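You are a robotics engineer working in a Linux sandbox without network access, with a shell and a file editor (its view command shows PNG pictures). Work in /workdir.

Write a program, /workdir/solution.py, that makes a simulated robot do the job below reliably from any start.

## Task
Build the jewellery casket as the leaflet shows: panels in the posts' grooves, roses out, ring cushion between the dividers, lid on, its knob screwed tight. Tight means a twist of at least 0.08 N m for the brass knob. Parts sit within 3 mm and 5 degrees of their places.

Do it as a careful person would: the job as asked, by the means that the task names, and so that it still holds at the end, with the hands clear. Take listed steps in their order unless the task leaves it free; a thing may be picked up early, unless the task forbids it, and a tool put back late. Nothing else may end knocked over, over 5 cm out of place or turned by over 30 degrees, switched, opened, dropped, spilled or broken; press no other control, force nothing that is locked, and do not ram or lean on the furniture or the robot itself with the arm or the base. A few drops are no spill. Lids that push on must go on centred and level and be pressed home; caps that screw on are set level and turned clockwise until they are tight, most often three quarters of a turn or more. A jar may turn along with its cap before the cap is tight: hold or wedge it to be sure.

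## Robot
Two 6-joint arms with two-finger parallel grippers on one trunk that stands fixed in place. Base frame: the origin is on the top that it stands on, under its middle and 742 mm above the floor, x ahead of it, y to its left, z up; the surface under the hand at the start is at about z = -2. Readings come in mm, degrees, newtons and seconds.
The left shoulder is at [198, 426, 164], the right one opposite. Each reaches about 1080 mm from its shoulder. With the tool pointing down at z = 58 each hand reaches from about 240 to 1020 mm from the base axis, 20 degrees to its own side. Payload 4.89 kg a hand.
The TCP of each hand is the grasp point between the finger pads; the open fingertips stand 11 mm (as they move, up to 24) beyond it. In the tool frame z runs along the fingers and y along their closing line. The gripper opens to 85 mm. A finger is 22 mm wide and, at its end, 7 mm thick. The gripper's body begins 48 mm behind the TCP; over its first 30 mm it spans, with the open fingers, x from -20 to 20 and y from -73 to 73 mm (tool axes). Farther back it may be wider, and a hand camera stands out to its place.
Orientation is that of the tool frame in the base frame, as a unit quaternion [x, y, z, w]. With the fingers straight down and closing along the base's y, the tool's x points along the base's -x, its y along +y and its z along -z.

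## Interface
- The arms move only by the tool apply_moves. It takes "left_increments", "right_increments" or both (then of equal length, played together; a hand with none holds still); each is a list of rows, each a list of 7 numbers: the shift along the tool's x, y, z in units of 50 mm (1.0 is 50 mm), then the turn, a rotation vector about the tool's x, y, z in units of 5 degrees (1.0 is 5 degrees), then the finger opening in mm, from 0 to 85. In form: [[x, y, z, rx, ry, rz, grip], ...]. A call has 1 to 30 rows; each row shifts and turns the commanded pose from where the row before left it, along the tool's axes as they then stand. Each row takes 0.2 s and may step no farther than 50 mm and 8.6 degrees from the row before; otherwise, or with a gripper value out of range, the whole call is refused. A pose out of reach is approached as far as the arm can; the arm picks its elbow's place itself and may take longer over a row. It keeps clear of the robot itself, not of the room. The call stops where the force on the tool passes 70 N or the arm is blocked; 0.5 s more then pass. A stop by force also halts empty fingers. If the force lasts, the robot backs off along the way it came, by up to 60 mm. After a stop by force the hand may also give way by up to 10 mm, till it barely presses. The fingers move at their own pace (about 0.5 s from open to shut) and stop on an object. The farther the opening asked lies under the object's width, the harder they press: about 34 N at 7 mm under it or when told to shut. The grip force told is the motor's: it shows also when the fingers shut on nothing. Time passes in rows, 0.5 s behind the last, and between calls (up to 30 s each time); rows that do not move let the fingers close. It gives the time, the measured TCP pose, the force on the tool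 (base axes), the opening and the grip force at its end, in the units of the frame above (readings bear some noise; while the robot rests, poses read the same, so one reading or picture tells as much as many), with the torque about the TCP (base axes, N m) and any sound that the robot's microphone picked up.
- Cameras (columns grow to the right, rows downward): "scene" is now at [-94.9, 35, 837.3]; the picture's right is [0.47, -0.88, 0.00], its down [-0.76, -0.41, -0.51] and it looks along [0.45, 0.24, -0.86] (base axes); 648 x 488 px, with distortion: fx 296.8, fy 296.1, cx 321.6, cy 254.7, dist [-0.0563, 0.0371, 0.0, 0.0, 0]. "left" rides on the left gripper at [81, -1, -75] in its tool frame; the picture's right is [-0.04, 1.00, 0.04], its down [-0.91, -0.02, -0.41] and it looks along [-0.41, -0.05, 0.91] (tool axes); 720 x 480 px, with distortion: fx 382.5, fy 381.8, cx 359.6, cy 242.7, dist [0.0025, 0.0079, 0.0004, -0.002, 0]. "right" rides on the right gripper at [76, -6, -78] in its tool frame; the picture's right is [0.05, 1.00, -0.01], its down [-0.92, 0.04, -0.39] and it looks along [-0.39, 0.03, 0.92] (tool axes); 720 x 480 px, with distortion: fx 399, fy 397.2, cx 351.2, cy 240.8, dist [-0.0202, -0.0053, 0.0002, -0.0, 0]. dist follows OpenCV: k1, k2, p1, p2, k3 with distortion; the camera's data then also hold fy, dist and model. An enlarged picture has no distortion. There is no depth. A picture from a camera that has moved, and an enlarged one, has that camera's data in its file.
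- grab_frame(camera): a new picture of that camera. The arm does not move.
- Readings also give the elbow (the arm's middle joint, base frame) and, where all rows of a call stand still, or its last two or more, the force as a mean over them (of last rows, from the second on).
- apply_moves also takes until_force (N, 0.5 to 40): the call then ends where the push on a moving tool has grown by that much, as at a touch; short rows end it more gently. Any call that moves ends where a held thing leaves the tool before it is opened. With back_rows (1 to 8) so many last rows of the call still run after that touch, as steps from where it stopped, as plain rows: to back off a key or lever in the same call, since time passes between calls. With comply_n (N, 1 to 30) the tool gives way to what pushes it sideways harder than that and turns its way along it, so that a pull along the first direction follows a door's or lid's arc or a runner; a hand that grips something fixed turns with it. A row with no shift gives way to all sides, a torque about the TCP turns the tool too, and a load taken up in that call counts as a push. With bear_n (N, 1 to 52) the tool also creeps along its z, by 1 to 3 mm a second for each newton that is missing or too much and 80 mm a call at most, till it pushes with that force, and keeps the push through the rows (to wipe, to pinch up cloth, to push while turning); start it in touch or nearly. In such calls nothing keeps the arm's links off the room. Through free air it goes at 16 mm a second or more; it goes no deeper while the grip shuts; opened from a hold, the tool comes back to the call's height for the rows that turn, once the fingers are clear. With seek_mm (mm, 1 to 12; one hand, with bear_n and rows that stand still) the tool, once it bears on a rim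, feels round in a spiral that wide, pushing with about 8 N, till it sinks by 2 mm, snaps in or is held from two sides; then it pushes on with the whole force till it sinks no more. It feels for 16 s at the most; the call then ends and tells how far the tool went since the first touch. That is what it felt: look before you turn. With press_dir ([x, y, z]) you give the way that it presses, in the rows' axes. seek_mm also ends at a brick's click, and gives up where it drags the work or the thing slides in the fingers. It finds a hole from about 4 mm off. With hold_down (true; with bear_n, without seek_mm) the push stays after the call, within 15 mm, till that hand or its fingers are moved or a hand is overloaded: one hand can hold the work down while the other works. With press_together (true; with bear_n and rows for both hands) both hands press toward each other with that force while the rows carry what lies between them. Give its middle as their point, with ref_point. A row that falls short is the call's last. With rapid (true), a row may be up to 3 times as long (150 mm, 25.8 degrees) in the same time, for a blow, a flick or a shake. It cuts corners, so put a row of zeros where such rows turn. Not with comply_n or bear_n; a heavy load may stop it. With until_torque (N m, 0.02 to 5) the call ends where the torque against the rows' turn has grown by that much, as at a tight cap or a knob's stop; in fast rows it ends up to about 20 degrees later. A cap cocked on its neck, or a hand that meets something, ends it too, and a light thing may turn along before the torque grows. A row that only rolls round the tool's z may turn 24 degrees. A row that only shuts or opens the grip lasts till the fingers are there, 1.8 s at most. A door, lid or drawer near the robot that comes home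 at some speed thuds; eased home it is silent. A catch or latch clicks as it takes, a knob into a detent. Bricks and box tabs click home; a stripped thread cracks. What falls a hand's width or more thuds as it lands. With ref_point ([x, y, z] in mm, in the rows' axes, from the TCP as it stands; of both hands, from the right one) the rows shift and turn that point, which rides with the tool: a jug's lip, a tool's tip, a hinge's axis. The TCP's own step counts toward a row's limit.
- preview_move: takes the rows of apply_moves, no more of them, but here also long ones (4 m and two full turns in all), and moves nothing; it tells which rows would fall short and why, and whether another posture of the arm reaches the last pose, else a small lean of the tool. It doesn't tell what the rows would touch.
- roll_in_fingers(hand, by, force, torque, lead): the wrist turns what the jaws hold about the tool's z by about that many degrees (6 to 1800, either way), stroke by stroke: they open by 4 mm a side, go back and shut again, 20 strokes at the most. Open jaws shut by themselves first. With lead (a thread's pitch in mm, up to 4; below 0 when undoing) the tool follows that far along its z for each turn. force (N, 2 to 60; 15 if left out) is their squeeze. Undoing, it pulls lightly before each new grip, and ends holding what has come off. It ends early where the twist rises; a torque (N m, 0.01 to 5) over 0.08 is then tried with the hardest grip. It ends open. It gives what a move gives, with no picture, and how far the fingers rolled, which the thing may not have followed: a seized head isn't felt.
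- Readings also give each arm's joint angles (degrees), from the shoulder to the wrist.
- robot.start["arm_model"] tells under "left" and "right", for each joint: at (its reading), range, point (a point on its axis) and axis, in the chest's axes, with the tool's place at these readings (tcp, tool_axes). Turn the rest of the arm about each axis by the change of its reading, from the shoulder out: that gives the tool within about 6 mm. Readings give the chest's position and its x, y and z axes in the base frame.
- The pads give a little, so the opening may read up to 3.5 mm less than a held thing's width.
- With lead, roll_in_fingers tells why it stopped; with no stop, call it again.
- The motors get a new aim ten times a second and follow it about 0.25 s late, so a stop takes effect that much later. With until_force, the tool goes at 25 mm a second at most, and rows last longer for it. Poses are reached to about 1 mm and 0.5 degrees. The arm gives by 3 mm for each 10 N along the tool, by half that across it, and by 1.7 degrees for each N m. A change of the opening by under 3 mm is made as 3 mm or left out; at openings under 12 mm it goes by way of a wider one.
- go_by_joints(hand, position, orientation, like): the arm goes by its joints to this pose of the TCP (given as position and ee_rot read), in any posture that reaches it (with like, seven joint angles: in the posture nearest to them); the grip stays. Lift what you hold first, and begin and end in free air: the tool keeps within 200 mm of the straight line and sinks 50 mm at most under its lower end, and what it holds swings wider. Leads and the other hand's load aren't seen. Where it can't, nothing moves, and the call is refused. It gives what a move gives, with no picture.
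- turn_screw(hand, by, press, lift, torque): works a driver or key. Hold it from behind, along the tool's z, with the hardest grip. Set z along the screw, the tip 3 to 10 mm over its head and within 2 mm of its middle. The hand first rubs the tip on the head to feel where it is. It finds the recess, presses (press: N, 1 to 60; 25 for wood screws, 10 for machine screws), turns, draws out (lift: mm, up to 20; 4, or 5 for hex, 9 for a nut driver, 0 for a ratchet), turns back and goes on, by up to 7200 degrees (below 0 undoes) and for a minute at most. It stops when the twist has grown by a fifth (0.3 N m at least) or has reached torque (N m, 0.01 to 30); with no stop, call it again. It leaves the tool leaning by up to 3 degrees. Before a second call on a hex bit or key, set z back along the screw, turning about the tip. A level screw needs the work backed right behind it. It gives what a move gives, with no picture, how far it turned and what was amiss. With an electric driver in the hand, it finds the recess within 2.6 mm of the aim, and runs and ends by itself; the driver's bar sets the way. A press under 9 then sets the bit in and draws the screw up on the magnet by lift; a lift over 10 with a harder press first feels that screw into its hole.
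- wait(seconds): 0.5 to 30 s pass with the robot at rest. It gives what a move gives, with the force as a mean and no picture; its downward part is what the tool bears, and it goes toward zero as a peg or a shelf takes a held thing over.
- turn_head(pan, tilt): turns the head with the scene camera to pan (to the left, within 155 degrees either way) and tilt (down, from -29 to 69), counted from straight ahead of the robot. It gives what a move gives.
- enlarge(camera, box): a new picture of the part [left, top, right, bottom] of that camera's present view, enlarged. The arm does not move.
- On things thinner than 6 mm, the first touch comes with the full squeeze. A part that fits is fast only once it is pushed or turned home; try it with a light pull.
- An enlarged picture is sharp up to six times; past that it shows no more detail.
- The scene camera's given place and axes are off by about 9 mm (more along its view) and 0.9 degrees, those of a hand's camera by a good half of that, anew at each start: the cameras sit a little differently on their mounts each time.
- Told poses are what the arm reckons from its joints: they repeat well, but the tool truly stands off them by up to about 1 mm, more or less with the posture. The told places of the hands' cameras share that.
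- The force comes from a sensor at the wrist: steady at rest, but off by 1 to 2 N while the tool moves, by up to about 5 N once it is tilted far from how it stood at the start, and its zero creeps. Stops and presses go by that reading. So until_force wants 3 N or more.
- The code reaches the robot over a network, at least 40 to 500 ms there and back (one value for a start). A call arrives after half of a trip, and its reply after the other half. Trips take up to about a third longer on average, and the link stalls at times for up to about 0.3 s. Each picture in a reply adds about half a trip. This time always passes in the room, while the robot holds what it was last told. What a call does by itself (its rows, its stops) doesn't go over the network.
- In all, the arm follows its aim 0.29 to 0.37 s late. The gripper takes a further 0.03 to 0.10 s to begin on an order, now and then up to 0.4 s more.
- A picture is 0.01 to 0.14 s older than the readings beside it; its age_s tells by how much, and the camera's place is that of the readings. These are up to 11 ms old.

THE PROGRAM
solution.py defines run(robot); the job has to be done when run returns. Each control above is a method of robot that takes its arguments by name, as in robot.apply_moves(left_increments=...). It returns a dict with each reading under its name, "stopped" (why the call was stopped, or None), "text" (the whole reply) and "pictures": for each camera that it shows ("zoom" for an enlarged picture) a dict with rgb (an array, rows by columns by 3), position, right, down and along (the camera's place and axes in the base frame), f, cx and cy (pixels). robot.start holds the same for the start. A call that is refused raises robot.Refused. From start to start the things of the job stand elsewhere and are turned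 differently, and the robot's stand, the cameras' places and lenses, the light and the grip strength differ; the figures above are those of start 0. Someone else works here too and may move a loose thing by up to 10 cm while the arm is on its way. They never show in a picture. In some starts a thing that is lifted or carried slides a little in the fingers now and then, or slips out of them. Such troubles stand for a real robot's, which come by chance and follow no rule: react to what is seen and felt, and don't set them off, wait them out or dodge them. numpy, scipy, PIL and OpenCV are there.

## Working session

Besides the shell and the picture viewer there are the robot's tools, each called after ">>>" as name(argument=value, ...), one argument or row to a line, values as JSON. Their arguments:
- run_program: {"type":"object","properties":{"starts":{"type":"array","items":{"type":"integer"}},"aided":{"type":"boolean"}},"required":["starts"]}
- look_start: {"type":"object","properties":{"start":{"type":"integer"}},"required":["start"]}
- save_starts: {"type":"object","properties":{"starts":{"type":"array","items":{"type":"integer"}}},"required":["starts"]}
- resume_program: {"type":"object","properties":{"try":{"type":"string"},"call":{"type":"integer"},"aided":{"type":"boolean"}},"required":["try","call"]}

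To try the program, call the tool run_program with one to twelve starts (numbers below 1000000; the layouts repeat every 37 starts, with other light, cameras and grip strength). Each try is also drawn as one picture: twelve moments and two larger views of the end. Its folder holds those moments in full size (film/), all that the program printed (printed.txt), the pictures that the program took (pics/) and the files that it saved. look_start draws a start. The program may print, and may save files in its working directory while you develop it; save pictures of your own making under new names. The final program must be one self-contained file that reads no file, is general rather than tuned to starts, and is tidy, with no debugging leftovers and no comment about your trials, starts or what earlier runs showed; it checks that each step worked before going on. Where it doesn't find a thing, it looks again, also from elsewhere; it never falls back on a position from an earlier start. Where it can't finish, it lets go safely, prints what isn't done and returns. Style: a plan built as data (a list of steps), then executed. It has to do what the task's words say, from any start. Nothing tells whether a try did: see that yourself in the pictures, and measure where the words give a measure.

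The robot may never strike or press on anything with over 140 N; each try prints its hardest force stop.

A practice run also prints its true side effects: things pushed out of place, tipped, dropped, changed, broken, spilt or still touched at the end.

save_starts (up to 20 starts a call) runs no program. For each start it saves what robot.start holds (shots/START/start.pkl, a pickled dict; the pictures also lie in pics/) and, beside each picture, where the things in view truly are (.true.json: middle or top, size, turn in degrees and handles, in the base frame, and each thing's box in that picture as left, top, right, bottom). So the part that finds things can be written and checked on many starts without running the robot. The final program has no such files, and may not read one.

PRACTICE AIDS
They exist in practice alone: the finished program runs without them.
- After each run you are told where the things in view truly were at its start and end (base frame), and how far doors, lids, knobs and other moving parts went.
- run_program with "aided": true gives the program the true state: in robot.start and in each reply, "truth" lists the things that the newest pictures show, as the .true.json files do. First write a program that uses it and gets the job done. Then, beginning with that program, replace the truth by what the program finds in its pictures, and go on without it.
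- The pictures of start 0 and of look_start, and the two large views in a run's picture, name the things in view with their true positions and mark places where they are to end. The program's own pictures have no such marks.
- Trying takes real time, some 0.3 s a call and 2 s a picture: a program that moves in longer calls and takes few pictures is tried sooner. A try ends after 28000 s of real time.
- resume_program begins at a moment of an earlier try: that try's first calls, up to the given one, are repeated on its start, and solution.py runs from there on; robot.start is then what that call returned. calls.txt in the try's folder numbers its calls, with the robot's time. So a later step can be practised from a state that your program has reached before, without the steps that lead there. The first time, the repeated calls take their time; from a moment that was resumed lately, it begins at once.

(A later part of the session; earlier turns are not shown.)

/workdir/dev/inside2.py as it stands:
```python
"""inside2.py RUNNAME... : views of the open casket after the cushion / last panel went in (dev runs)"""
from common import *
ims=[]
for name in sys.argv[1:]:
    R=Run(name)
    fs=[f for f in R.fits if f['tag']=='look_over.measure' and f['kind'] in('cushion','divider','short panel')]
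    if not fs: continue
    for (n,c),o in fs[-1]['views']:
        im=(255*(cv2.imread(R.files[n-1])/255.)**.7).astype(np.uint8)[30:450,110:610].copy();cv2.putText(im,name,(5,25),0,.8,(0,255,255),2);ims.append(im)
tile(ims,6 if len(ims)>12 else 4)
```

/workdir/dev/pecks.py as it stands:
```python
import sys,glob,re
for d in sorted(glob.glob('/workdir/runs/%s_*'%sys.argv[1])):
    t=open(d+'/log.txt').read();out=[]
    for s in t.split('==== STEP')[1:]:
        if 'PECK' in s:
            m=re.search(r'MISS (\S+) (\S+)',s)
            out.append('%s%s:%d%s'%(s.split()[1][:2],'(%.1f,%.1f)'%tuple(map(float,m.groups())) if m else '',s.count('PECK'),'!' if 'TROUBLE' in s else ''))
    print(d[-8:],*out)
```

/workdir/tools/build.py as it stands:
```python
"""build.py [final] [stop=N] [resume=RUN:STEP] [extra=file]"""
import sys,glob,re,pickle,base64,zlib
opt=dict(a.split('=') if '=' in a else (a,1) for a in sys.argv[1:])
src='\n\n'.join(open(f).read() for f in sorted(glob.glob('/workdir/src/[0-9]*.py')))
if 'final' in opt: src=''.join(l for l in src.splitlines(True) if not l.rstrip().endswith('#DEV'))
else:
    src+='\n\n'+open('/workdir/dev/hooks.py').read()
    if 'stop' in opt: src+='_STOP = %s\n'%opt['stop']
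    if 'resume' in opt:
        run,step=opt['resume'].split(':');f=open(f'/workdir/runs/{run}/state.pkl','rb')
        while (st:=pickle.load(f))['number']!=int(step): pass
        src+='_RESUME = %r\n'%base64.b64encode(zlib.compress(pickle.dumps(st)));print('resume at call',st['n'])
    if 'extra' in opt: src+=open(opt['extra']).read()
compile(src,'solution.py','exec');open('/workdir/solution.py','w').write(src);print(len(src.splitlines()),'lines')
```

```bash
cd /workdir && python dev/pecks.py 031; grep calibration runs/031*/log.txt | cut -c1-220; grep -n "long panel\|roses" runs/031_start205/log.txt | cut -c1-150 | head -60; echo; grep -B5 "post is not where" runs/031_start228/log.txt | cut -c1-170; grep "standing post\|grooves\|recheck post" runs/031_start228/log.txt | head -30 | cut -c1-170; grep -B14 "not go home" runs/031_start230/log.txt | cut -c1-170; python dev/inside2.py 031_start228 031_start205 031_start197 031_start230
```

```text
start197 po(0.8,0.8):1 po(-0.7,-0.5):1 po(0.8,1.1):2! po(0.8,0.4):2 po(-0.8,0.8):1 lo(-0.5,-0.8):5! lo(0.8,1.0):3 lo(-0.5,-1.0):1 sh(0.5,-1.0):5! sh(0.9,-0.1):1 sh(-1.0,-0.4):14! sh(-0.7,0.9):1 di(0.1,1.3):1 di(0.6,-0.7):1 cu(-0.9,0.2):1 li(1.2,0.7):1 kn(-0.8,0.4):1
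start205 po(0.8,0.8):2 po(-0.7,-0.5):1 po(0.8,0.4):1! po(1.1,-0.4):1 po(-0.8,0.8):1 lo(-0.5,-0.8):1 lo(0.8,1.0):3 sh(-0.5,-1.0):2! sh(0.5,-1.0):1 sh(0.9,-0.1):1 di(-1.0,-0.4):1 di(-0.7,0.9):1 cu(0.1,1.3):1 li(0.6,-0.7):1 kn(-0.9,0.2):5
start228 po(0.8,1.1):1! po(0.8,0.4):1 po(1.1,-0.4):1 po(-0.8,0.8):1 po(-0.5,-0.8):1 lo(0.8,1.0):11 lo(-0.5,-1.0):3! lo(0.5,-1.0):4 sh(0.9,-0.1):1 sh(-1.0,-0.4):14! sh(-0.7,0.9):2! sh(0.1,1.3):2 di(0.6,-0.7):1 di(-0.9,0.2):1 cu(1.2,0.7):1 li(-0.8,0.4):1 kn(-0.4,-0.8):1
start230 po(0.8,0.8):1 po(-0.7,-0.5):13! po(0.8,1.1):4 po(0.8,0.4):1 po(1.1,-0.4):1 lo(-0.8,0.8):2! lo(0.8,1.0):1 lo(-0.5,-1.0):6 sh(0.5,-1.0):1! sh(0.9,-0.1):14! sh(-1.0,-0.4):3 sh(-0.7,0.9):1 di(0.1,1.3):1 di(0.6,-0.7):3! di(-0.9,0.2):1 cu(1.2,0.7):1 li(-0.4,-0.8):1 kn(0.8,-0.5):1
runs/031_start197/log.txt:[47 58] calibration [ 5.43  1.24  5.37  0.08 -0.34  0.06] (299.7 64.8 7.0 yaw 42.1 tilt 0.1) 0.935 0.007 [0.13 0.11 0.19 0.22 0.14 0.19 0.2  0.2  0.18 0.12 0.15 0.13]
runs/031_start205/log.txt:[47 58] calibration [-0.35  2.52 10.41  0.25  0.08 -0.27] (259.8 70.2 16.6 yaw 47.2 tilt 0.1) 0.949 0.004 [0.37 0.09 0.12 0.15 0.11 0.12 0.17 0.14 0.39 0.25 0.15 0.08]
runs/031_start228/log.txt:[47 64] calibration [ 5.94 -3.89  7.06 -0.84  0.13  0.02] (290.2 78.7 14.7 yaw -125.4 tilt 0.7) 1.009 0.277 [0.26 0.23 0.32 0.26 0.29 0.2  0.14 0.25 0.38 0.42 0.35 2.01]
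runs/031_start230/log.txt:[47 62] calibration [ 0.14  4.99 -4.77 -0.16  0.07 -0.08] (219.0 62.9 16.3 yaw 36.0 tilt 0.1) 0.931 -0.011 [0.09 0.14 0.13 0.24 0.14 0.13 0.2  0.26 0.15 0.32 0.16 0.25]
56:[101 106] standing long panel match 0.62 fit 0.84 cover 1.00 (567.3 379.6 8.0 yaw -129.2 tilt 0.1)
57:[101 106] standing long panel match 0.60 fit 0.81 cover 1.00 (533.8 406.8 8.2 yaw -129.2 tilt 0.2)
84:[101 106] roses 0.0 0.0
85:[101 106] roses 0.0 2.252
86:[101 106] roses 0.0 -2.56
87:[101 106] roses 0.0 -2.236
88:[101 106] survey ['lid', 'cushion', 'post', 'post', 'post', 'long panel', 'long panel', 'short panel', 'short panel', 'divider', 'divider', 'knob',
197:[301 243] recheck long panel 0.85 0.81 [ 0.1  -0.06 -0.04 -0.1  -0.04  0.  ]
198:[301 243] recheck long panel 0.83 0.75 [-0.01  0.01 -0.36  0.07  0.01 -0.02]
206:[301 243] roses 0.0 0.0
207:[301 243] roses 2.252 4.437
208:[301 243] roses 2.56 5.111
209:[301 243] roses 2.236 4.529
210:[301 243] survey ['lid', 'cushion', 'post', 'post', 'post', 'long panel', 'long panel', 'short panel', 'short panel', 'divider', 'divider', 'knob'
290:[481 449] recheck long panel 0.83 0.84 [ 0.19 -0.25 -0.5  -0.25 -0.12  0.01]
291:[481 449] recheck long panel 0.91 0.83 [ 0.21  0.1   0.16 -0.    0.28  0.01]
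297:[481 449] roses 3.0 5.394
298:[481 449] roses 3.0 4.948
301:[481 449] survey ['lid', 'cushion', 'post', 'post', 'long panel', 'long panel', 'short panel', 'short panel', 'divider', 'divider', 'knob']
337:[583 561] recheck long panel 0.84 0.84 [ 0.07  0.09 -0.43  0.36 -0.72 -0.02]
338:[583 561] recheck long panel 0.79 0.88 [-0.02 -0.12 -0.21 -0.05 -0.35 -0.02]
344:[583 561] roses 3.0 4.267
345:[583 561] roses 3.0 6.313
348:[583 561] survey ['lid', 'cushion', 'post', 'post', 'long panel', 'long panel', 'short panel', 'short panel', 'divider', 'divider', 'knob']
414:[710 723] ==== STEP 12 long panel
415:[715 723] MOVE long panel (567.5 379.6 7.0 yaw 50.8 tilt 0.8) pitch 0 cost 1.3 (338.1 287.1 24.6 yaw 50.2 tilt 0.0) True
420:[732 741] measure long panel 0.93 0.90 [-0.04 -0.23  0.33 -0.21 -0.   -0.03] (567.7 379.5 7.8 yaw 50.7 tilt 0.2)
421:[732 741] measure long panel 0.95 0.95 [-0.03  0.05 -0.   -0.05  0.01 -0.01] (567.6 379.5 7.8 yaw 50.7 tilt 0.3)
428:[744 764] measure long panel 0.96 0.96 [-0.51  0.04  0.   -0.01  0.    0.  ] (341.8 282.7 83.1 yaw 50.2 tilt 0.1)
438:[763 795] measure long panel 0.92 0.89 [ 0.35  0.04 -0.4  -0.17 -0.08  0.1 ] (338.5 286.7 24.2 yaw 50.2 tilt 0.2)
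439:[763 795] roses 0.2 2.8
441:[763 795] INSPECT long panel [-0.09 -0.48 -0.32 -0.18 -0.08  0.08]
442:[763 795] ==== STEP 13 long panel
443:[766 795] MOVE long panel (533.7 406.7 7.8 yaw -129.3 tilt 0.3) pitch 0 cost 1.3 (413.4 224.3 24.5 yaw -129.8 tilt 0.0) True
448:[783 810] measure long panel 0.93 0.91 [-0.31  0.1   0.16  0.13 -0.01 -0.01] (534.0 406.9 7.7 yaw -129.3 tilt 0.1)
449:[783 810] roses 3.0 4.3
450:[783 810] measure long panel 0.95 0.95 [ 0.04  0.09 -0.    0.17 -0.01 -0.  ] (534.0 406.8 7.7 yaw -129.3 tilt 0.3)
457:[796 837] measure long panel 0.93 0.93 [ 0.24 -0.15  0.    0.02 -0.   -0.  ] (409.5 226.2 83.6 yaw -130.3 tilt 0.1)
475:[829 893] measure long panel 0.94 0.93 [-0.24 -0.06 -0.21  0.09  0.12  0.08] (413.7 224.1 24.3 yaw -129.8 tilt 0.1)
476:[829 893] roses 3.0 4.3
478:[829 893] INSPECT long panel [-0.1   0.21 -0.24  0.1   0.12 -0.04]
508:[884 972] roses 0.2 -1.502
523:[931 1010] roses 1.502 9.125
524:[931 1010] roses 3.0 6.581
529:[931 1010] reseat long panel 0.88
533:[941 1024] roses 3.0 4.803
539:[955 1042] roses 3.0 4.861
548:[975 1058] roses 3.0 3.694
567:[1004 1110] roses 3.0 4.3
577:[1024 1131] roses 3.0 4.3
596:[1053 1186] roses 3.0 4.74
602:[1065 1199] measure long panel 0.89 0.89 [-0.31 -0.02  0.01  0.13 -0.   -0.05] (339.2 287.6 24.3 yaw 50.2 tilt 0.1)
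603:[1065 1199] measure long panel 0.90 0.88 [ 0.24  0.32  0.   -0.02 -0.01  0.45] (414.6 225.0 24.3 yaw -129.4 tilt 0.1)
630:[1112 1265] measure long panel 0.86 0.82 [ 0.31  0.37 -0.05  0.03  0.01 -0.27] (414.7 224.6 24.3 yaw -129.7 tilt 0.1)
631:[1112 1265] measure long panel 0.93 0.93 [ 0.05  0.23  0.    0.04  0.   -0.04] (339.0 287.8 24.4 yaw 50.2 tilt 0.1)
659:[1157 1333] measure long panel 0.91 0.91 [ 0.22 -0.07  0.    0.04  0.01 -0.05] (339.3 287.9 24.5 yaw 50.1 tilt 0.1)
660:[1157 1333] measure long panel 0.91 0.90 [ 0.62 -0.01 -0.02  0.   -0.02  0.13] (414.3 224.0 24.4 yaw -129.6 tilt 0.1)
687:[1209 1405] measure long panel 0.82 0.77 [-0.28  0.11 -0.    0.01  0.   -0.03] (338.9 287.8 24.5 yaw 50.0 tilt 0.1)
688:[1209 1405] measure long panel 0.85 0.83 [-0.65 -0.15 -0.   -0.01  0.   -0.03] (414.5 224.6 24.4 yaw -129.7 tilt 0.1)

[132 173] gripped 18.0 [0.1 0.1 0.1]
[133 176] feel -16.6 of -16.0 False 5.0 [-0.3  0.1 -0.5] [0.02 0.02 0.02] [-0.17  0.32  0.    0.  ]
[137 188] feel 15.7 of 19.0 True 3.0 [-0.1 -0.2  0.6] [-0.   -0.04 -0.01] [ 0.12  0.08 -0.08  0.33]
[137 188] gauge -0.213
[140 190] measure post 0.49 0.49 [ 0.11 -0.04 -0.01 -0.32 -0.06  0.16] (501.5 293.3 33.9 yaw 140.5 tilt 0.3)
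[140 190] TROUBLE the post is not where it was thought to be 
--
[228 302] gripped 18.0 [-0.1 -0.3  0.2]
[229 305] feel -16.7 of -16.0 False 5.0 [-0.2 -0.1 -0.6] [-0.01 -0.01  0.05] [-0.03  0.1  -0.02 -0.  ]
[233 316] feel 15.8 of 19.3 True 3.0 [-0.1  0.3  0. ] [0.02 0.01 0.  ] [-0.23  0.16  0.1   0.1 ]
[233 316] gauge 0.047
[236 318] measure post 0.48 0.48 [ 0.14 -0.15 -0.03 -0.4  -0.05  0.1 ] (503.2 293.6 34.9 yaw 140.7 tilt 0.5)
[236 318] TROUBLE the post is not where it was thought to be 
[101 124] grooves [np.float64(0.17), np.float64(0.14), np.float64(0.12), np.float64(0.14)]
[101 124] standing post match 0.52 fit 0.17 cover 1.00 (155.4 -43.7 6.8 yaw -133.8 tilt 0.1)
[101 124] grooves [np.float64(0.5), np.float64(0.61), np.float64(0.69), np.float64(0.58)]
[101 124] standing post match 0.48 fit 0.69 cover 1.00 (258.9 261.9 4.3 yaw 84.7 tilt 0.2)
[101 124] grooves [np.float64(0.16), np.float64(0.14), np.float64(0.16), np.float64(0.19)]
[101 124] standing post match 0.45 fit 0.19 cover 1.00 (165.4 -60.5 2.3 yaw -141.1 tilt 0.0)
[101 124] grooves [np.float64(0.3), np.float64(0.29), np.float64(0.23), np.float64(0.24)]
[101 124] standing post match 0.44 fit 0.30 cover 1.00 (396.9 60.6 5.7 yaw -129.2 tilt 0.4)
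[101 124] grooves [np.float64(0.71), np.float64(0.6), np.float64(0.53), np.float64(0.64)]
[101 124] standing post match 0.42 fit 0.71 cover 1.00 (346.3 414.0 5.2 yaw -129.4 tilt 0.2)
[101 124] grooves [np.float64(0.64), np.float64(0.53), np.float64(0.48), np.float64(0.59)]
[101 124] standing post match 0.41 fit 0.64 cover 1.00 (280.3 333.7 5.3 yaw -120.6 tilt 0.1)
[101 124] grooves [np.float64(0.69), np.float64(0.58), np.float64(0.5), np.float64(0.61)]
[101 124] standing post match 0.41 fit 0.69 cover 1.00 (313.4 374.0 5.2 yaw -129.3 tilt 0.2)
[197 260] recheck post 0.61 0.65 [-0.55  0.12 -0.88 -0.1   0.49  0.91]
[197 260] recheck post 0.52 0.55 [-0.26 -0.33 -0.06 -0.24  0.24  0.72]
[197 260] recheck post 0.73 0.76 [ 0.2   0.12 -0.63  0.09  0.03  1.02]
[197 260] recheck post 0.66 0.77 [-0.16  0.12 -0.4   0.09  0.25  0.23]
[197 260] grooves [np.float64(0.68), np.float64(0.57), np.float64(0.51), np.float64(0.62)]
[197 260] standing post match 0.51 fit 0.68 cover 1.00 (346.2 413.9 5.1 yaw -129.0 tilt 0.3)
[293 388] recheck post 0.65 0.67 [-0.9  -0.09 -1.05  0.03  0.28  0.8 ]
[293 388] recheck post 0.71 0.74 [-0.27 -0.03  0.56  0.01 -0.07 -1.  ]
[293 388] recheck post 0.72 0.74 [ 0.33 -0.11  0.81 -0.02 -0.3  -0.52]
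[293 388] recheck post 0.73 0.77 [-0.3   0.08  0.38  0.16  0.44 -0.07]
[398 521] recheck post 0.65 0.64 [-0.48 -0.03  0.59  0.09  0.17  0.2 ]
[398 521] recheck post 0.70 0.74 [-0.02  0.04  0.07 -0.03  0.1  -0.21]
[398 521] recheck post 0.64 0.73 [-0.04 -0.14 -0.75 -0.17  0.09  0.3 ]
[398 521] recheck post 0.68 0.78 [ 0.4   0.32 -0.22  0.17 -0.54 -0.56]
[1366 1914] feel 0.2 of 0.3 False 10.0 [-0.3  0.5  0.3] [-0.02  0.11 -0.02] [ 0.61  0.26  0.27 -0.04]
[1367 1916] settle 1 0.81 [-0.34 -0.09 -0.22  0.04 -0.14  0.11]
[1368 1917] feel 0.1 of 5.9 True 2.5 [-0.5  0.1  0.6] [ 0.05  0.07 -0.01] [-0.44 -0.16 -0.14  0.11]
[1368 1917] PECK [ 0.1 -0.4 -0.4] True [-0.29 -0.3   2.52]
[1369 1918] feel 0.0 of 0.1 False 10.0 [-0.4  0.4  0.7] [ 0.01  0.11 -0.02] [-0.27 -0.16 -0.14  0.11]
[1373 1924] settle 4 0.16 [ 0.05 -0.1   0.37 -0.13  0.06 -0.04]
[1374 1928] feel 5.0 of 5.3 True 2.5 [-0.5  0.6  0.6] [-0.01  0.14 -0.01] [-0.14 -0.52  0.06 -0.04]
[1374 1928] PECK [0.1 0.6 0.6] True [-0.01  1.05 -2.83]
[1375 1930] feel 0.2 of 8.5 True 5.0 [-0.1  0.7  0.6] [ 0.07  0.1  -0.01] [ 1.15 -0.3  -1.73 -0.04]
[1375 1930] home? left 4.29 3.4
[1376 1932] feel 1.3 of 8.3 True 7.0 [0.2 0.9 0.8] [-0.    0.12 -0.02] [ 1.21 -0.37 -0.46  0.07]
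[1376 1932] home? left 2.97 3.4
[1377 1933] feel 0.0 of 7.0 True 9.0 [-0.1  0.8  0.9] [ 0.02  0.11 -0.04] [ 1.14 -0.3  -0.46  0.07]
[1377 1933] home? left 2.97 3.4
[1377 1933] TROUBLE the divider does not go home 
```

View /workdir/view/a.png

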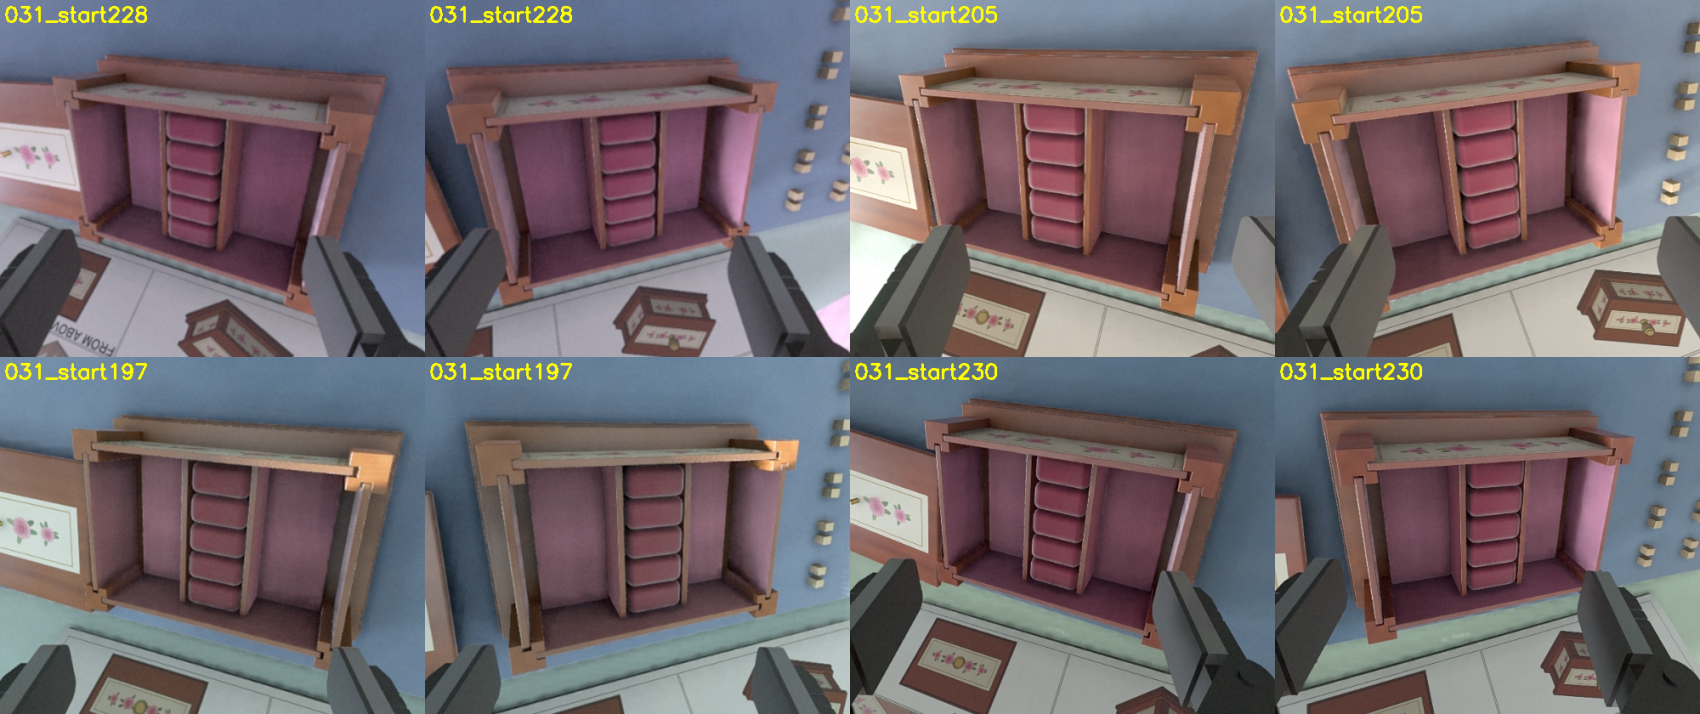

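```bash
cd /workdir && cp -r src src_v9 && python tools/build.py
```

```text
2332 lines
```

>>> run_program(
  starts=[232,233,234,235,236,237,238,239,240,241,242,243],
)

```text
start 232: the program ran to its end; ended at 2355 s after 1446 calls; force stops 0; side effects: none; picture: runs/032_start232/film.png
truly, at the start (base frame, mm): corner post middle [393.0, 389.0, 36.0], turned 40.0 degrees; corner post middle [355.0, 356.0, 36.0], turned 31.0 degrees; corner post middle [316.0, 324.0, 36.0], turned 33.0 degrees; corner post middle [253.0, 278.0, 35.0], turned 175.0 degrees; long rose panel middle [616.0, 354.0, 29.0], turned 40.0 degrees; long rose panel middle [653.0, 307.0, 29.0], turned 39.0 degrees; short rose panel middle [529.0, 457.0, 29.0], turned -113.0 degrees; short rose panel middle [499.0, 501.0, 29.0], turned -128.0 degrees; divider middle [587.0, 389.0, 21.0], turned -173.0 degrees; divider middle [558.0, 423.0, 21.0], turned 40.0 degrees; ring cushion middle [192.0, 171.0, 19.0], turned 43.0 degrees; casket lid middle [281.0, 64.0, 25.0], turned 35.0 degrees; brass knob middle [108.0, 157.0, 17.0], turned 98.0 degrees; casket leaflet middle [565.0, 50.0, 128.0], turned -140.0 degrees; casket plinth middle [426.0, 232.0, 16.0], turned -140.0 degrees; blue work board middle [401.0, 262.0, 7.0], turned -140.0 degrees
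truly, at the end (base frame, mm): corner post middle [334.0, 222.0, 41.0], turned -50.0 degrees; corner post middle [399.0, 143.0, 41.0], turned 40.0 degrees; short rose panel middle [366.0, 183.0, 46.0], turned -51.0 degrees; casket lid middle [427.0, 233.0, 76.0], turned 38.0 degrees; brass knob middle [427.0, 233.0, 91.0], turned -151.0 degrees; casket plinth middle [426.0, 233.0, 16.0], turned -140.0 degrees; blue work board middle [401.0, 263.0, 7.0], turned -140.0 degrees; casket leaflet middle [565.0, 50.0, 128.0], turned -140.0 degrees
slide the short panels into the grooves, roses out: the short panel was wedged and has to be gripped anew
put the lid on: the arm stopped: stopped in row 5 (left hand): the held thing left the tool; the commanded pose is now the measured one
start the knob on its stud: the arm stopped: stopped in row 17 (left hand): the held thing left the tool; the commanded pose is now the measured one
start the knob on its stud: no knob stands ready
stand up what lies: the fingers met something on their way to the knob
The casket is built.

start 233: the program ran to its end; ended at 1385 s after 870 calls; force stops 0; side effects: none; picture: runs/032_start233/film.png
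truly, at the start (base frame, mm): corner post middle [415.0, 449.0, 34.0], turned -122.0 degrees; corner post middle [371.0, 407.0, 30.0], turned -36.0 degrees; corner post middle [313.0, 346.0, 35.0], turned -137.0 degrees; long rose panel middle [597.0, 389.0, 29.0], turned 43.0 degrees; long rose panel middle [626.0, 358.0, 29.0], turned 43.0 degrees; short rose panel middle [470.0, 514.0, 29.0], turned 2.0 degrees; short rose panel middle [568.0, 420.0, 29.0], turned 8.0 degrees; divider middle [539.0, 451.0, 21.0], turned -137.0 degrees; divider middle [510.0, 483.0, 21.0], turned 43.0 degrees; ring cushion middle [225.0, 204.0, 20.0], turned -14.0 degrees; casket lid middle [290.0, 96.0, 25.0], turned 37.0 degrees; brass knob middle [152.0, 171.0, 18.0], turned 146.0 degrees; casket leaflet middle [607.0, 108.0, 130.0], turned -136.0 degrees; blue work board middle [397.0, 291.0, 8.0], turned -137.0 degrees; casket plinth middle [422.0, 264.0, 17.0], turned -137.0 degrees; yellow shorts middle [130.0, -141.0, 30.0], its own corners (two of the hem, then the upper outer ends) [[86.0, -170.0, -1.0], [170.0, -253.0, -1.0], [259.0, -189.0, 1.0], [177.0, -62.0, 0.0]], the middle of its top edge [196.0, -187.0, -1.0], 18% lying open
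truly, at the end (base frame, mm): corner post middle [445.0, 350.0, 40.0], turned -137.0 degrees; corner post middle [335.0, 249.0, 40.0], turned -47.0 degrees; corner post middle [401.0, 178.0, 40.0], turned 42.0 degrees; short rose panel middle [368.0, 213.0, 45.0], turned -47.0 degrees; casket lid middle [423.0, 265.0, 73.0], turned 42.0 degrees; brass knob middle [423.0, 265.0, 87.0], turned 19.0 degrees; casket plinth middle [423.0, 264.0, 17.0], turned -137.0 degrees; blue work board middle [397.0, 291.0, 8.0], turned -137.0 degrees; casket leaflet middle [607.0, 108.0, 130.0], turned -136.0 degrees
The casket is built.

start 234: the program ran to its end; ended at 1688 s after 783 calls; force stops 0; side effects: none; picture: runs/032_start234/film.png
truly, at the start (base frame, mm): corner post middle [408.0, 397.0, 27.0], turned 175.0 degrees; corner post middle [345.0, 337.0, 28.0], turned -135.0 degrees; corner post middle [335.0, 293.0, 27.0], turned -143.0 degrees; corner post middle [277.0, 269.0, 28.0], turned -135.0 degrees; long rose panel middle [612.0, 351.0, 21.0], turned 54.0 degrees; long rose panel middle [636.0, 320.0, 21.0], turned 46.0 degrees; short rose panel middle [557.0, 389.0, 21.0], turned 9.0 degrees; short rose panel middle [493.0, 468.0, 21.0], turned -136.0 degrees; divider middle [533.0, 417.0, 14.0], turned 10.0 degrees; divider middle [464.0, 501.0, 14.0], turned -122.0 degrees; ring cushion middle [188.0, 175.0, 12.0], turned -175.0 degrees; casket lid middle [300.0, 65.0, 18.0], turned 42.0 degrees; brass knob middle [170.0, 103.0, 10.0], turned -114.0 degrees; casket leaflet middle [617.0, 88.0, 123.0], turned -135.0 degrees; casket plinth middle [423.0, 224.0, 10.0], turned -135.0 degrees; blue work board middle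 [397.0, 251.0, 0.0], turned -135.0 degrees
truly, at the end (base frame, mm): corner post middle [338.0, 204.0, 33.0], turned -44.0 degrees; corner post middle [407.0, 136.0, 33.0], turned 45.0 degrees; short rose panel middle [372.0, 170.0, 38.0], turned -45.0 degrees; casket lid middle [424.0, 223.0, 66.0], turned 44.0 degrees; brass knob middle [424.0, 223.0, 80.0], turned 117.0 degrees; casket plinth middle [424.0, 223.0, 10.0], turned -134.0 degrees; blue work board middle [397.0, 251.0, 0.0], turned -135.0 degrees; casket leaflet middle [617.0, 88.0, 123.0], turned -135.0 degrees
The casket is built.

start 235: the program ran to its end; ended at 1700 s after 1091 calls; force stops 0; side effects: none; picture: runs/032_start235/film.png
truly, at the start (base frame, mm): corner post middle [408.0, 449.0, 31.0], turned 60.0 degrees; corner post middle [363.0, 384.0, 32.0], turned 45.0 degrees; corner post middle [313.0, 365.0, 31.0], turned 45.0 degrees; corner post middle [238.0, 295.0, 31.0], turned -28.0 degrees; long rose panel middle [616.0, 402.0, 25.0], turned 45.0 degrees; long rose panel middle [658.0, 363.0, 25.0], turned 47.0 degrees; short rose panel middle [522.0, 485.0, 25.0], turned 78.0 degrees; short rose panel middle [494.0, 526.0, 25.0], turned 45.0 degrees; divider middle [565.0, 474.0, 18.0], turned 44.0 degrees; divider middle [585.0, 433.0, 18.0], turned 14.0 degrees; ring cushion middle [217.0, 227.0, 16.0], turned 50.0 degrees; casket lid middle [297.0, 120.0, 22.0], turned 44.0 degrees; brass knob middle [164.0, 142.0, 14.0], turned 69.0 degrees; casket leaflet middle [610.0, 107.0, 126.0], turned -133.0 degrees; casket plinth middle [442.0, 269.0, 13.0], turned -135.0 degrees; blue work board middle [415.0, 296.0, 4.0], turned -135.0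 degrees
truly, at the end (base frame, mm): corner post middle [422.0, 181.0, 37.0], turned 45.0 degrees; corner post middle [354.0, 252.0, 37.0], turned -45.0 degrees; short rose panel middle [388.0, 217.0, 42.0], turned -46.0 degrees; casket lid middle [442.0, 270.0, 71.0], turned 43.0 degrees; brass knob middle [442.0, 270.0, 85.0], turned 13.0 degrees; casket plinth middle [442.0, 269.0, 13.0], turned -135.0 degrees; blue work board middle [415.0, 296.0, 4.0], turned -135.0 degrees; casket leaflet middle [610.0, 107.0, 126.0], turned -133.0 degrees
slide the short panels into the grooves, roses out: the short panel does not find its seat
The casket is built.

start 236: the program ran to its end; ended at 1481 s after 885 calls; force stops 0; side effects: none; picture: runs/032_start236/film.png
truly, at the start (base frame, mm): corner post middle [373.0, 441.0, 32.0], turned -54.0 degrees; corner post middle [336.0, 405.0, 32.0], turned 143.0 degrees; corner post middle [299.0, 370.0, 32.0], turned 140.0 degrees; corner post middle [262.0, 334.0, 32.0], turned 36.0 degrees; long rose panel middle [599.0, 421.0, 24.0], turned 44.0 degrees; long rose panel middle [645.0, 380.0, 24.0], turned 40.0 degrees; short rose panel middle [447.0, 565.0, 24.0], turned 32.0 degrees; short rose panel middle [570.0, 473.0, 24.0], turned 83.0 degrees; divider middle [534.0, 471.0, 17.0], turned 82.0 degrees; divider middle [505.0, 519.0, 17.0], turned 76.0 degrees; ring cushion middle [207.0, 237.0, 15.0], turned -85.0 degrees; casket lid middle [280.0, 98.0, 21.0], turned -34.0 degrees; brass knob middle [141.0, 156.0, 13.0], turned 97.0 degrees; casket leaflet middle [576.0, 117.0, 124.0], turned -136.0 degrees; casket plinth middle [416.0, 285.0, 12.0], turned -136.0 degrees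; blue work board middle [389.0, 313.0, 2.0], turned -136.0 degrees
truly, at the end (base frame, mm): corner post middle [324.0, 268.0, 37.0], turned -46.0 degrees; corner post middle [394.0, 193.0, 37.0], turned 43.0 degrees; short rose panel middle [359.0, 231.0, 42.0], turned -47.0 degrees; casket lid middle [416.0, 285.0, 72.0], turned 42.0 degrees; brass knob middle [416.0, 285.0, 87.0], turned 18.0 degrees; casket plinth middle [416.0, 285.0, 12.0], turned -136.0 degrees; blue work board middle [389.0, 313.0, 2.0], turned -136.0 degrees; casket leaflet middle [576.0, 117.0, 124.0], turned -136.0 degrees
put the lid on: the lid was wedged and has to be gripped anew
The casket is built.

start 237: the program ran to its end; ended at 1230 s after 774 calls; force stops 0; side effects: none; picture: runs/032_start237/film.png
truly, at the start (base frame, mm): corner post middle [405.0, 394.0, 37.0], turned 131.0 degrees; corner post middle [356.0, 383.0, 36.0], turned 145.0 degrees; corner post middle [305.0, 314.0, 36.0], turned -144.0 degrees; corner post middle [298.0, 252.0, 36.0], turned -89.0 degrees; long rose panel middle [611.0, 389.0, 30.0], turned 42.0 degrees; long rose panel middle [660.0, 336.0, 30.0], turned 42.0 degrees; short rose panel middle [508.0, 502.0, 30.0], turned -138.0 degrees; short rose panel middle [571.0, 443.0, 30.0], turned -108.0 degrees; divider middle [599.0, 402.0, 23.0], turned -138.0 degrees; divider middle [523.0, 467.0, 23.0], turned 30.0 degrees; ring cushion middle [218.0, 206.0, 21.0], turned 146.0 degrees; casket lid middle [292.0, 66.0, 27.0], turned 43.0 degrees; brass knob middle [154.0, 133.0, 19.0], turned 145.0 degrees; blue work board middle [418.0, 267.0, 8.0], turned -138.0 degrees; casket plinth middle [444.0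, 238.0, 18.0], turned -138.0 degrees; casket leaflet middle [606.0, 74.0, 130.0], turned -137.0 degrees
truly, at the end (base frame, mm): corner post middle [420.0, 148.0, 42.0], turned 42.0 degrees; corner post middle [352.0, 224.0, 42.0], turned -46.0 degrees; short rose panel middle [386.0, 187.0, 48.0], turned -48.0 degrees; casket lid middle [444.0, 238.0, 77.0], turned 41.0 degrees; brass knob middle [444.0, 238.0, 92.0], turned 94.0 degrees; casket plinth middle [444.0, 238.0, 18.0], turned -138.0 degrees; blue work board middle [418.0, 267.0, 8.0], turned -138.0 degrees; casket leaflet middle [606.0, 74.0, 130.0], turned -137.0 degrees
The casket is built.

start 238: the program ran to its end; ended at 1474 s after 1055 calls; force stops 0; side effects: none; picture: runs/032_start238/film.png
truly, at the start (base frame, mm): corner post middle [412.0, 445.0, 31.0], turned -95.0 degrees; corner post middle [346.0, 361.0, 32.0], turned 39.0 degrees; corner post middle [308.0, 328.0, 32.0], turned 41.0 degrees; long rose panel middle [610.0, 365.0, 25.0], turned -139.0 degrees; long rose panel middle [631.0, 344.0, 25.0], turned 43.0 degrees; short rose panel middle [517.0, 455.0, 25.0], turned 71.0 degrees; short rose panel middle [551.0, 433.0, 25.0], turned 79.0 degrees; divider middle [491.0, 501.0, 17.0], turned -139.0 degrees; divider middle [580.0, 399.0, 17.0], turned 40.0 degrees; ring cushion middle [195.0, 205.0, 15.0], turned -157.0 degrees; casket lid middle [272.0, 72.0, 21.0], turned 51.0 degrees; brass knob middle [113.0, 149.0, 13.0], turned 83.0 degrees; casket leaflet middle [568.0, 53.0, 124.0], turned -138.0 degrees; blue work board middle [395.0, 267.0, 2.0], turned -139.0 degrees; casket plinth middle [421.0, 237.0, 12.0], turned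 -139.0 degrees
truly, at the end (base frame, mm): corner post middle [396.0, 146.0, 37.0], turned 42.0 degrees; corner post middle [328.0, 224.0, 37.0], turned -48.0 degrees; short rose panel middle [362.0, 185.0, 43.0], turned -49.0 degrees; casket lid middle [422.0, 238.0, 72.0], turned 40.0 degrees; brass knob middle [422.0, 238.0, 88.0], turned 155.0 degrees; casket plinth middle [422.0, 237.0, 12.0], turned -139.0 degrees; blue work board middle [395.0, 267.0, 2.0], turned -139.0 degrees; casket leaflet middle [568.0, 53.0, 124.0], turned -138.0 degrees
The casket is built.

start 239: the program ran to its end; ended at 1513 s after 885 calls; force stops 0; side effects: none; picture: runs/032_start239/film.png
truly, at the start (base frame, mm): corner post middle [441.0, 457.0, 30.0], turned -133.0 degrees; corner post middle [406.0, 421.0, 30.0], turned -133.0 degrees; corner post middle [372.0, 385.0, 30.0], turned 134.0 degrees; corner post middle [310.0, 330.0, 29.0], turned 92.0 degrees; long rose panel middle [663.0, 448.0, 23.0], turned -133.0 degrees; long rose panel middle [682.0, 401.0, 23.0], turned 34.0 degrees; short rose panel middle [599.0, 510.0, 23.0], turned -168.0 degrees; short rose panel middle [567.0, 540.0, 23.0], turned -133.0 degrees; divider middle [631.0, 479.0, 16.0], turned 46.0 degrees; divider middle [512.0, 583.0, 16.0], turned 41.0 degrees; ring cushion middle [274.0, 246.0, 14.0], turned -27.0 degrees; casket lid middle [368.0, 137.0, 18.0], turned -54.0 degrees; brass knob middle [206.0, 183.0, 12.0], turned 152.0 degrees; casket leaflet middle [630.0, 124.0, 123.0], turned -133.0 degrees; casket plinth middle [490.0, 307.0, 11.0], turned -133.0 degrees; blue work board middle [462.0, 333.0, 1.0], turned -133.0 degrees
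truly, at the end (base frame, mm): corner post middle [507.0, 397.0, 35.0], turned -134.0 degrees; corner post middle [473.0, 215.0, 35.0], turned 47.0 degrees; corner post middle [400.0, 286.0, 35.0], turned -44.0 degrees; short rose panel middle [436.0, 251.0, 41.0], turned -45.0 degrees; casket lid middle [489.0, 306.0, 70.0], turned 45.0 degrees; brass knob middle [489.0, 306.0, 85.0], turned -40.0 degrees; casket plinth middle [490.0, 306.0, 11.0], turned -134.0 degrees; blue work board middle [462.0, 333.0, 1.0], turned -133.0 degrees; casket leaflet middle [630.0, 124.0, 123.0], turned -133.0 degrees
slide the long panels into the grooves, roses out: the long panel was wedged and has to be gripped anew
The casket is built.

start 240: the program ran to its end; ended at 1247 s after 791 calls; force stops 0; side effects: none; picture: runs/032_start240/film.png
truly, at the start (base frame, mm): corner post middle [446.0, 454.0, 33.0], turned -60.0 degrees; corner post middle [384.0, 340.0, 33.0], turned -152.0 degrees; corner post middle [337.0, 327.0, 34.0], turned -136.0 degrees; corner post middle [308.0, 245.0, 33.0], turned 89.0 degrees; long rose panel middle [620.0, 375.0, 28.0], turned 44.0 degrees; long rose panel middle [650.0, 344.0, 28.0], turned -137.0 degrees; short rose panel middle [561.0, 436.0, 28.0], turned -136.0 degrees; short rose panel middle [591.0, 406.0, 28.0], turned -105.0 degrees; divider middle [502.0, 498.0, 20.0], turned -104.0 degrees; divider middle [547.0, 460.0, 20.0], turned 45.0 degrees; ring cushion middle [242.0, 205.0, 19.0], turned -61.0 degrees; casket lid middle [313.0, 85.0, 24.0], turned 52.0 degrees; brass knob middle [168.0, 101.0, 17.0], turned -114.0 degrees; casket leaflet middle [587.0, 56.0, 129.0], turned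 -135.0 degrees; casket plinth middle [447.0, 246.0, 16.0], turned -136.0 degrees; blue work board middle [422.0, 273.0, 7.0], turned -136.0 degrees
truly, at the end (base frame, mm): corner post middle [360.0, 230.0, 39.0], turned -45.0 degrees; corner post middle [426.0, 159.0, 39.0], turned 44.0 degrees; short rose panel middle [393.0, 194.0, 44.0], turned -47.0 degrees; casket lid middle [447.0, 246.0, 73.0], turned 42.0 degrees; brass knob middle [447.0, 246.0, 87.0], turned -166.0 degrees; casket plinth middle [447.0, 246.0, 16.0], turned -136.0 degrees; blue work board middle [422.0, 273.0, 7.0], turned -136.0 degrees; casket leaflet middle [587.0, 56.0, 129.0], turned -135.0 degrees
The casket is built.

start 241: the program ran to its end; ended at 1378 s after 791 calls; force stops 0; side effects: none; picture: runs/032_start241/film.png
truly, at the start (base frame, mm): corner post middle [451.0, 455.0, 37.0], turned 120.0 degrees; corner post middle [368.0, 360.0, 38.0], turned -46.0 degrees; corner post middle [331.0, 328.0, 38.0], turned 42.0 degrees; corner post middle [248.0, 264.0, 37.0], turned 123.0 degrees; long rose panel middle [611.0, 357.0, 31.0], turned 41.0 degrees; long rose panel middle [671.0, 324.0, 31.0], turned 43.0 degrees; short rose panel middle [554.0, 457.0, 31.0], turned 53.0 degrees; short rose panel middle [568.0, 398.0, 31.0], turned 23.0 degrees; divider middle [501.0, 473.0, 24.0], turned -118.0 degrees; divider middle [563.0, 430.0, 24.0], turned -138.0 degrees; ring cushion middle [211.0, 205.0, 22.0], turned 40.0 degrees; casket lid middle [297.0, 77.0, 27.0], turned 45.0 degrees; brass knob middle [180.0, 145.0, 20.0], turned 113.0 degrees; casket leaflet middle [630.0, 95.0, 132.0], turned -136.0 degrees; casket plinth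 middle [440.0, 242.0, 19.0], turned -138.0 degrees; blue work board middle [415.0, 270.0, 9.0], turned -138.0 degrees
truly, at the end (base frame, mm): corner post middle [417.0, 155.0, 42.0], turned 43.0 degrees; corner post middle [352.0, 227.0, 42.0], turned -47.0 degrees; short rose panel middle [384.0, 191.0, 48.0], turned -49.0 degrees; casket lid middle [440.0, 241.0, 76.0], turned 41.0 degrees; brass knob middle [440.0, 241.0, 91.0], turned 23.0 degrees; casket plinth middle [440.0, 241.0, 19.0], turned -138.0 degrees; blue work board middle [415.0, 270.0, 9.0], turned -138.0 degrees; casket leaflet middle [630.0, 95.0, 132.0], turned -136.0 degrees
The casket is built.

start 242: the program ran to its end; ended at 1768 s after 988 calls; force stops 0; side effects: none; picture: runs/032_start242/film.png
truly, at the start (base frame, mm): corner post middle [339.0, 411.0, 37.0], turned 155.0 degrees; corner post middle [285.0, 362.0, 38.0], turned -129.0 degrees; corner post middle [244.0, 315.0, 33.0], turned 51.0 degrees; corner post middle [230.0, 228.0, 37.0], turned -75.0 degrees; long rose panel middle [533.0, 407.0, 31.0], turned 51.0 degrees; long rose panel middle [567.0, 379.0, 31.0], turned -129.0 degrees; short rose panel middle [394.0, 537.0, 31.0], turned 47.0 degrees; short rose panel middle [410.0, 485.0, 31.0], turned 35.0 degrees; divider middle [449.0, 455.0, 24.0], turned 23.0 degrees; divider middle [500.0, 434.0, 24.0], turned 51.0 degrees; ring cushion middle [152.0, 200.0, 22.0], turned -94.0 degrees; casket lid middle [260.0, 70.0, 28.0], turned 47.0 degrees; brass knob middle [71.0, 118.0, 20.0], turned 35.0 degrees; casket leaflet middle [564.0, 134.0, 132.0], turned -130.0 degrees; earring box middle [465.0, 916.0, 8.0], turned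 -177.0 degrees; casket plinth middle [375.0, 256.0, 19.0], turned -129.0 degrees
truly, at the end (base frame, mm): corner post middle [366.0, 166.0, 43.0], turned 52.0 degrees; corner post middle [288.0, 230.0, 43.0], turned -39.0 degrees; short rose panel middle [326.0, 199.0, 48.0], turned -40.0 degrees; casket lid middle [374.0, 256.0, 77.0], turned 48.0 degrees; brass knob middle [374.0, 257.0, 91.0], turned -45.0 degrees; casket plinth middle [375.0, 257.0, 19.0], turned -129.0 degrees; blue work board middle [346.0, 280.0, 10.0], turned -129.0 degrees; casket leaflet middle [564.0, 134.0, 132.0], turned -130.0 degrees
The casket is built.

start 243: the program ran to its end; ended at 1822 s after 959 calls; force stops 0; side effects: none; picture: runs/032_start243/film.png
truly, at the start (base frame, mm): corner post middle [286.0, 351.0, 33.0], turned -134.0 degrees; corner post middle [237.0, 337.0, 32.0], turned -13.0 degrees; corner post middle [208.0, 244.0, 32.0], turned -83.0 degrees; long rose panel middle [555.0, 363.0, 26.0], turned 37.0 degrees; long rose panel middle [570.0, 320.0, 26.0], turned 40.0 degrees; short rose panel middle [442.0, 465.0, 26.0], turned 46.0 degrees; short rose panel middle [490.0, 393.0, 26.0], turned 51.0 degrees; divider middle [448.0, 442.0, 19.0], turned -133.0 degrees; divider middle [411.0, 494.0, 19.0], turned -134.0 degrees; ring cushion middle [147.0, 179.0, 17.0], turned 116.0 degrees; casket lid middle [232.0, 79.0, 23.0], turned 129.0 degrees; brass knob middle [100.0, 92.0, 15.0], turned -55.0 degrees; casket leaflet middle [463.0, -6.0, 127.0], turned -131.0 degrees; casket plinth middle [366.0, 240.0, 14.0], turned -134.0 degrees; blue work board middle [339.0, 265.0, 5.0], turned -134.0 degrees; earring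 box middle [515.0, 883.0, 3.0], turned 174.0 degrees
truly, at the end (base frame, mm): corner post middle [349.0, 151.0, 37.0], turned 46.0 degrees; corner post middle [279.0, 219.0, 37.0], turned -44.0 degrees; short rose panel middle [314.0, 186.0, 43.0], turned -44.0 degrees; casket lid middle [366.0, 239.0, 71.0], turned -135.0 degrees; brass knob middle [366.0, 239.0, 85.0], turned 141.0 degrees; casket plinth middle [366.0, 239.0, 14.0], turned -134.0 degrees; blue work board middle [339.0, 265.0, 5.0], turned -134.0 degrees; casket leaflet middle [463.0, -6.0, 127.0], turned -131.0 degrees
stand the posts in the plinth: the arm stopped: stopped in row 11 (left hand): the held thing left the tool; the commanded pose is now the measured one
start the knob on its stud: the arm stopped: stopped in row 17 (left hand): the held thing left the tool; the commanded pose is now the measured one
The casket is built.
```

```bash
cd /workdir && ls && ls runs | tail -30 && cat tools/build.py && cat dev/inside.py dev/inside2.py
```

```text
dev
pics
runs
shots
solution.py
solution_027_final.py.txt
src
src_v1
src_v2
src_v3
src_v4
src_v5
src_v6
src_v7
src_v8
src_v9
start0
tools
view
028_start226
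028_start227
028_start228
028_start229
028_start230
028_start231
029_start197
029_start209
029_start212
029_start228
030_start197
030_start212
030_start228
030_start230
031_start197
031_start205
031_start228
031_start230
032_start232
032_start233
032_start234
032_start235
032_start236
032_start237
032_start238
032_start239
032_start240
032_start241
032_start242
032_start243
"""build.py [final] [stop=N] [resume=RUN:STEP] [extra=file]"""
import sys,glob,re,pickle,base64,zlib
opt=dict(a.split('=') if '=' in a else (a,1) for a in sys.argv[1:])
src='\n\n'.join(open(f).read() for f in sorted(glob.glob('/workdir/src/[0-9]*.py')))
if 'final' in opt: src=''.join(l for l in src.splitlines(True) if not l.rstrip().endswith('#DEV'))
else:
    src+='\n\n'+open('/workdir/dev/hooks.py').read()
    if 'stop' in opt: src+='_STOP = %s\n'%opt['stop']
    if 'resume' in opt:
        run,step=opt['resume'].split(':');f=open(f'/workdir/runs/{run}/state.pkl','rb')
        while (st:=pickle.load(f))['number']!=int(step): pass
        src+='_RESUME = %r\n'%base64.b64encode(zlib.compress(pickle.dumps(st)));print('resume at call',st['n'])
    if 'extra' in opt: src+=open(opt['extra']).read()
compile(src,'solution.py','exec');open('/workdir/solution.py','w').write(src);print(len(src.splitlines()),'lines')
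"""inside.py RUN start:x,y,z ... : last two views of the open casket"""
from common import *
run=sys.argv[1];ims=[]
for a in sys.argv[2:]:
    n,c=a.split(':');c=np.array(list(map(float,c.split(','))))
    fs=sorted(glob.glob(f'/workdir/runs/{run}_start{n}/pics/*_left.png'),key=lambda f:-int(f.split('/')[-1].split('_')[0]));got=[]
    for f in fs:
        p=json.load(open(f[:-3]+'json'));p['rgb']=cv2.imread(f)[:,:,::-1].copy()
        for k in ('position','right','along'): p.setdefault(k,p.get(k))
        v=S.View(p,S.Lens(np.eye(4),np.eye(4)),85)
        q=c+(0,0,42);px=v.project(q)
        if np.abs(px-v.size/2).max()>45 or S.length(v.eye-q)>330: continue
        col=v.colours((q+np.random.RandomState(0).uniform(-10,10,(30,3))*(1,1,0))).mean(0)
        if col[0]>1.7*col[1] and col[2]>col[1]:
            im=(255*(p['rgb'][:,:,::-1]/255.)**.7).astype(np.uint8)[30:450,130:590].copy();cv2.putText(im,n+' '+f.split('/')[-1][:-9],(5,25),0,.8,(0,255,255),2);got.append(im)
        if len(got)==2: break
    ims+=got
tile(ims,4)
"""inside2.py RUNNAME... : views of the open casket after the cushion / last panel went in (dev runs)"""
from common import *
ims=[]
for name in sys.argv[1:]:
    R=Run(name)
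    fs=[f for f in R.fits if f['tag']=='look_over.measure' and f['kind'] in('cushion','divider','short panel')]
    if not fs: continue
    for (n,c),o in fs[-1]['views']:
        im=(255*(cv2.imread(R.files[n-1])/255.)**.7).astype(np.uint8)[30:450,110:610].copy();cv2.putText(im,name,(5,25),0,.8,(0,255,255),2);ims.append(im)
tile(ims,6 if len(ims)>12 else 4)
```

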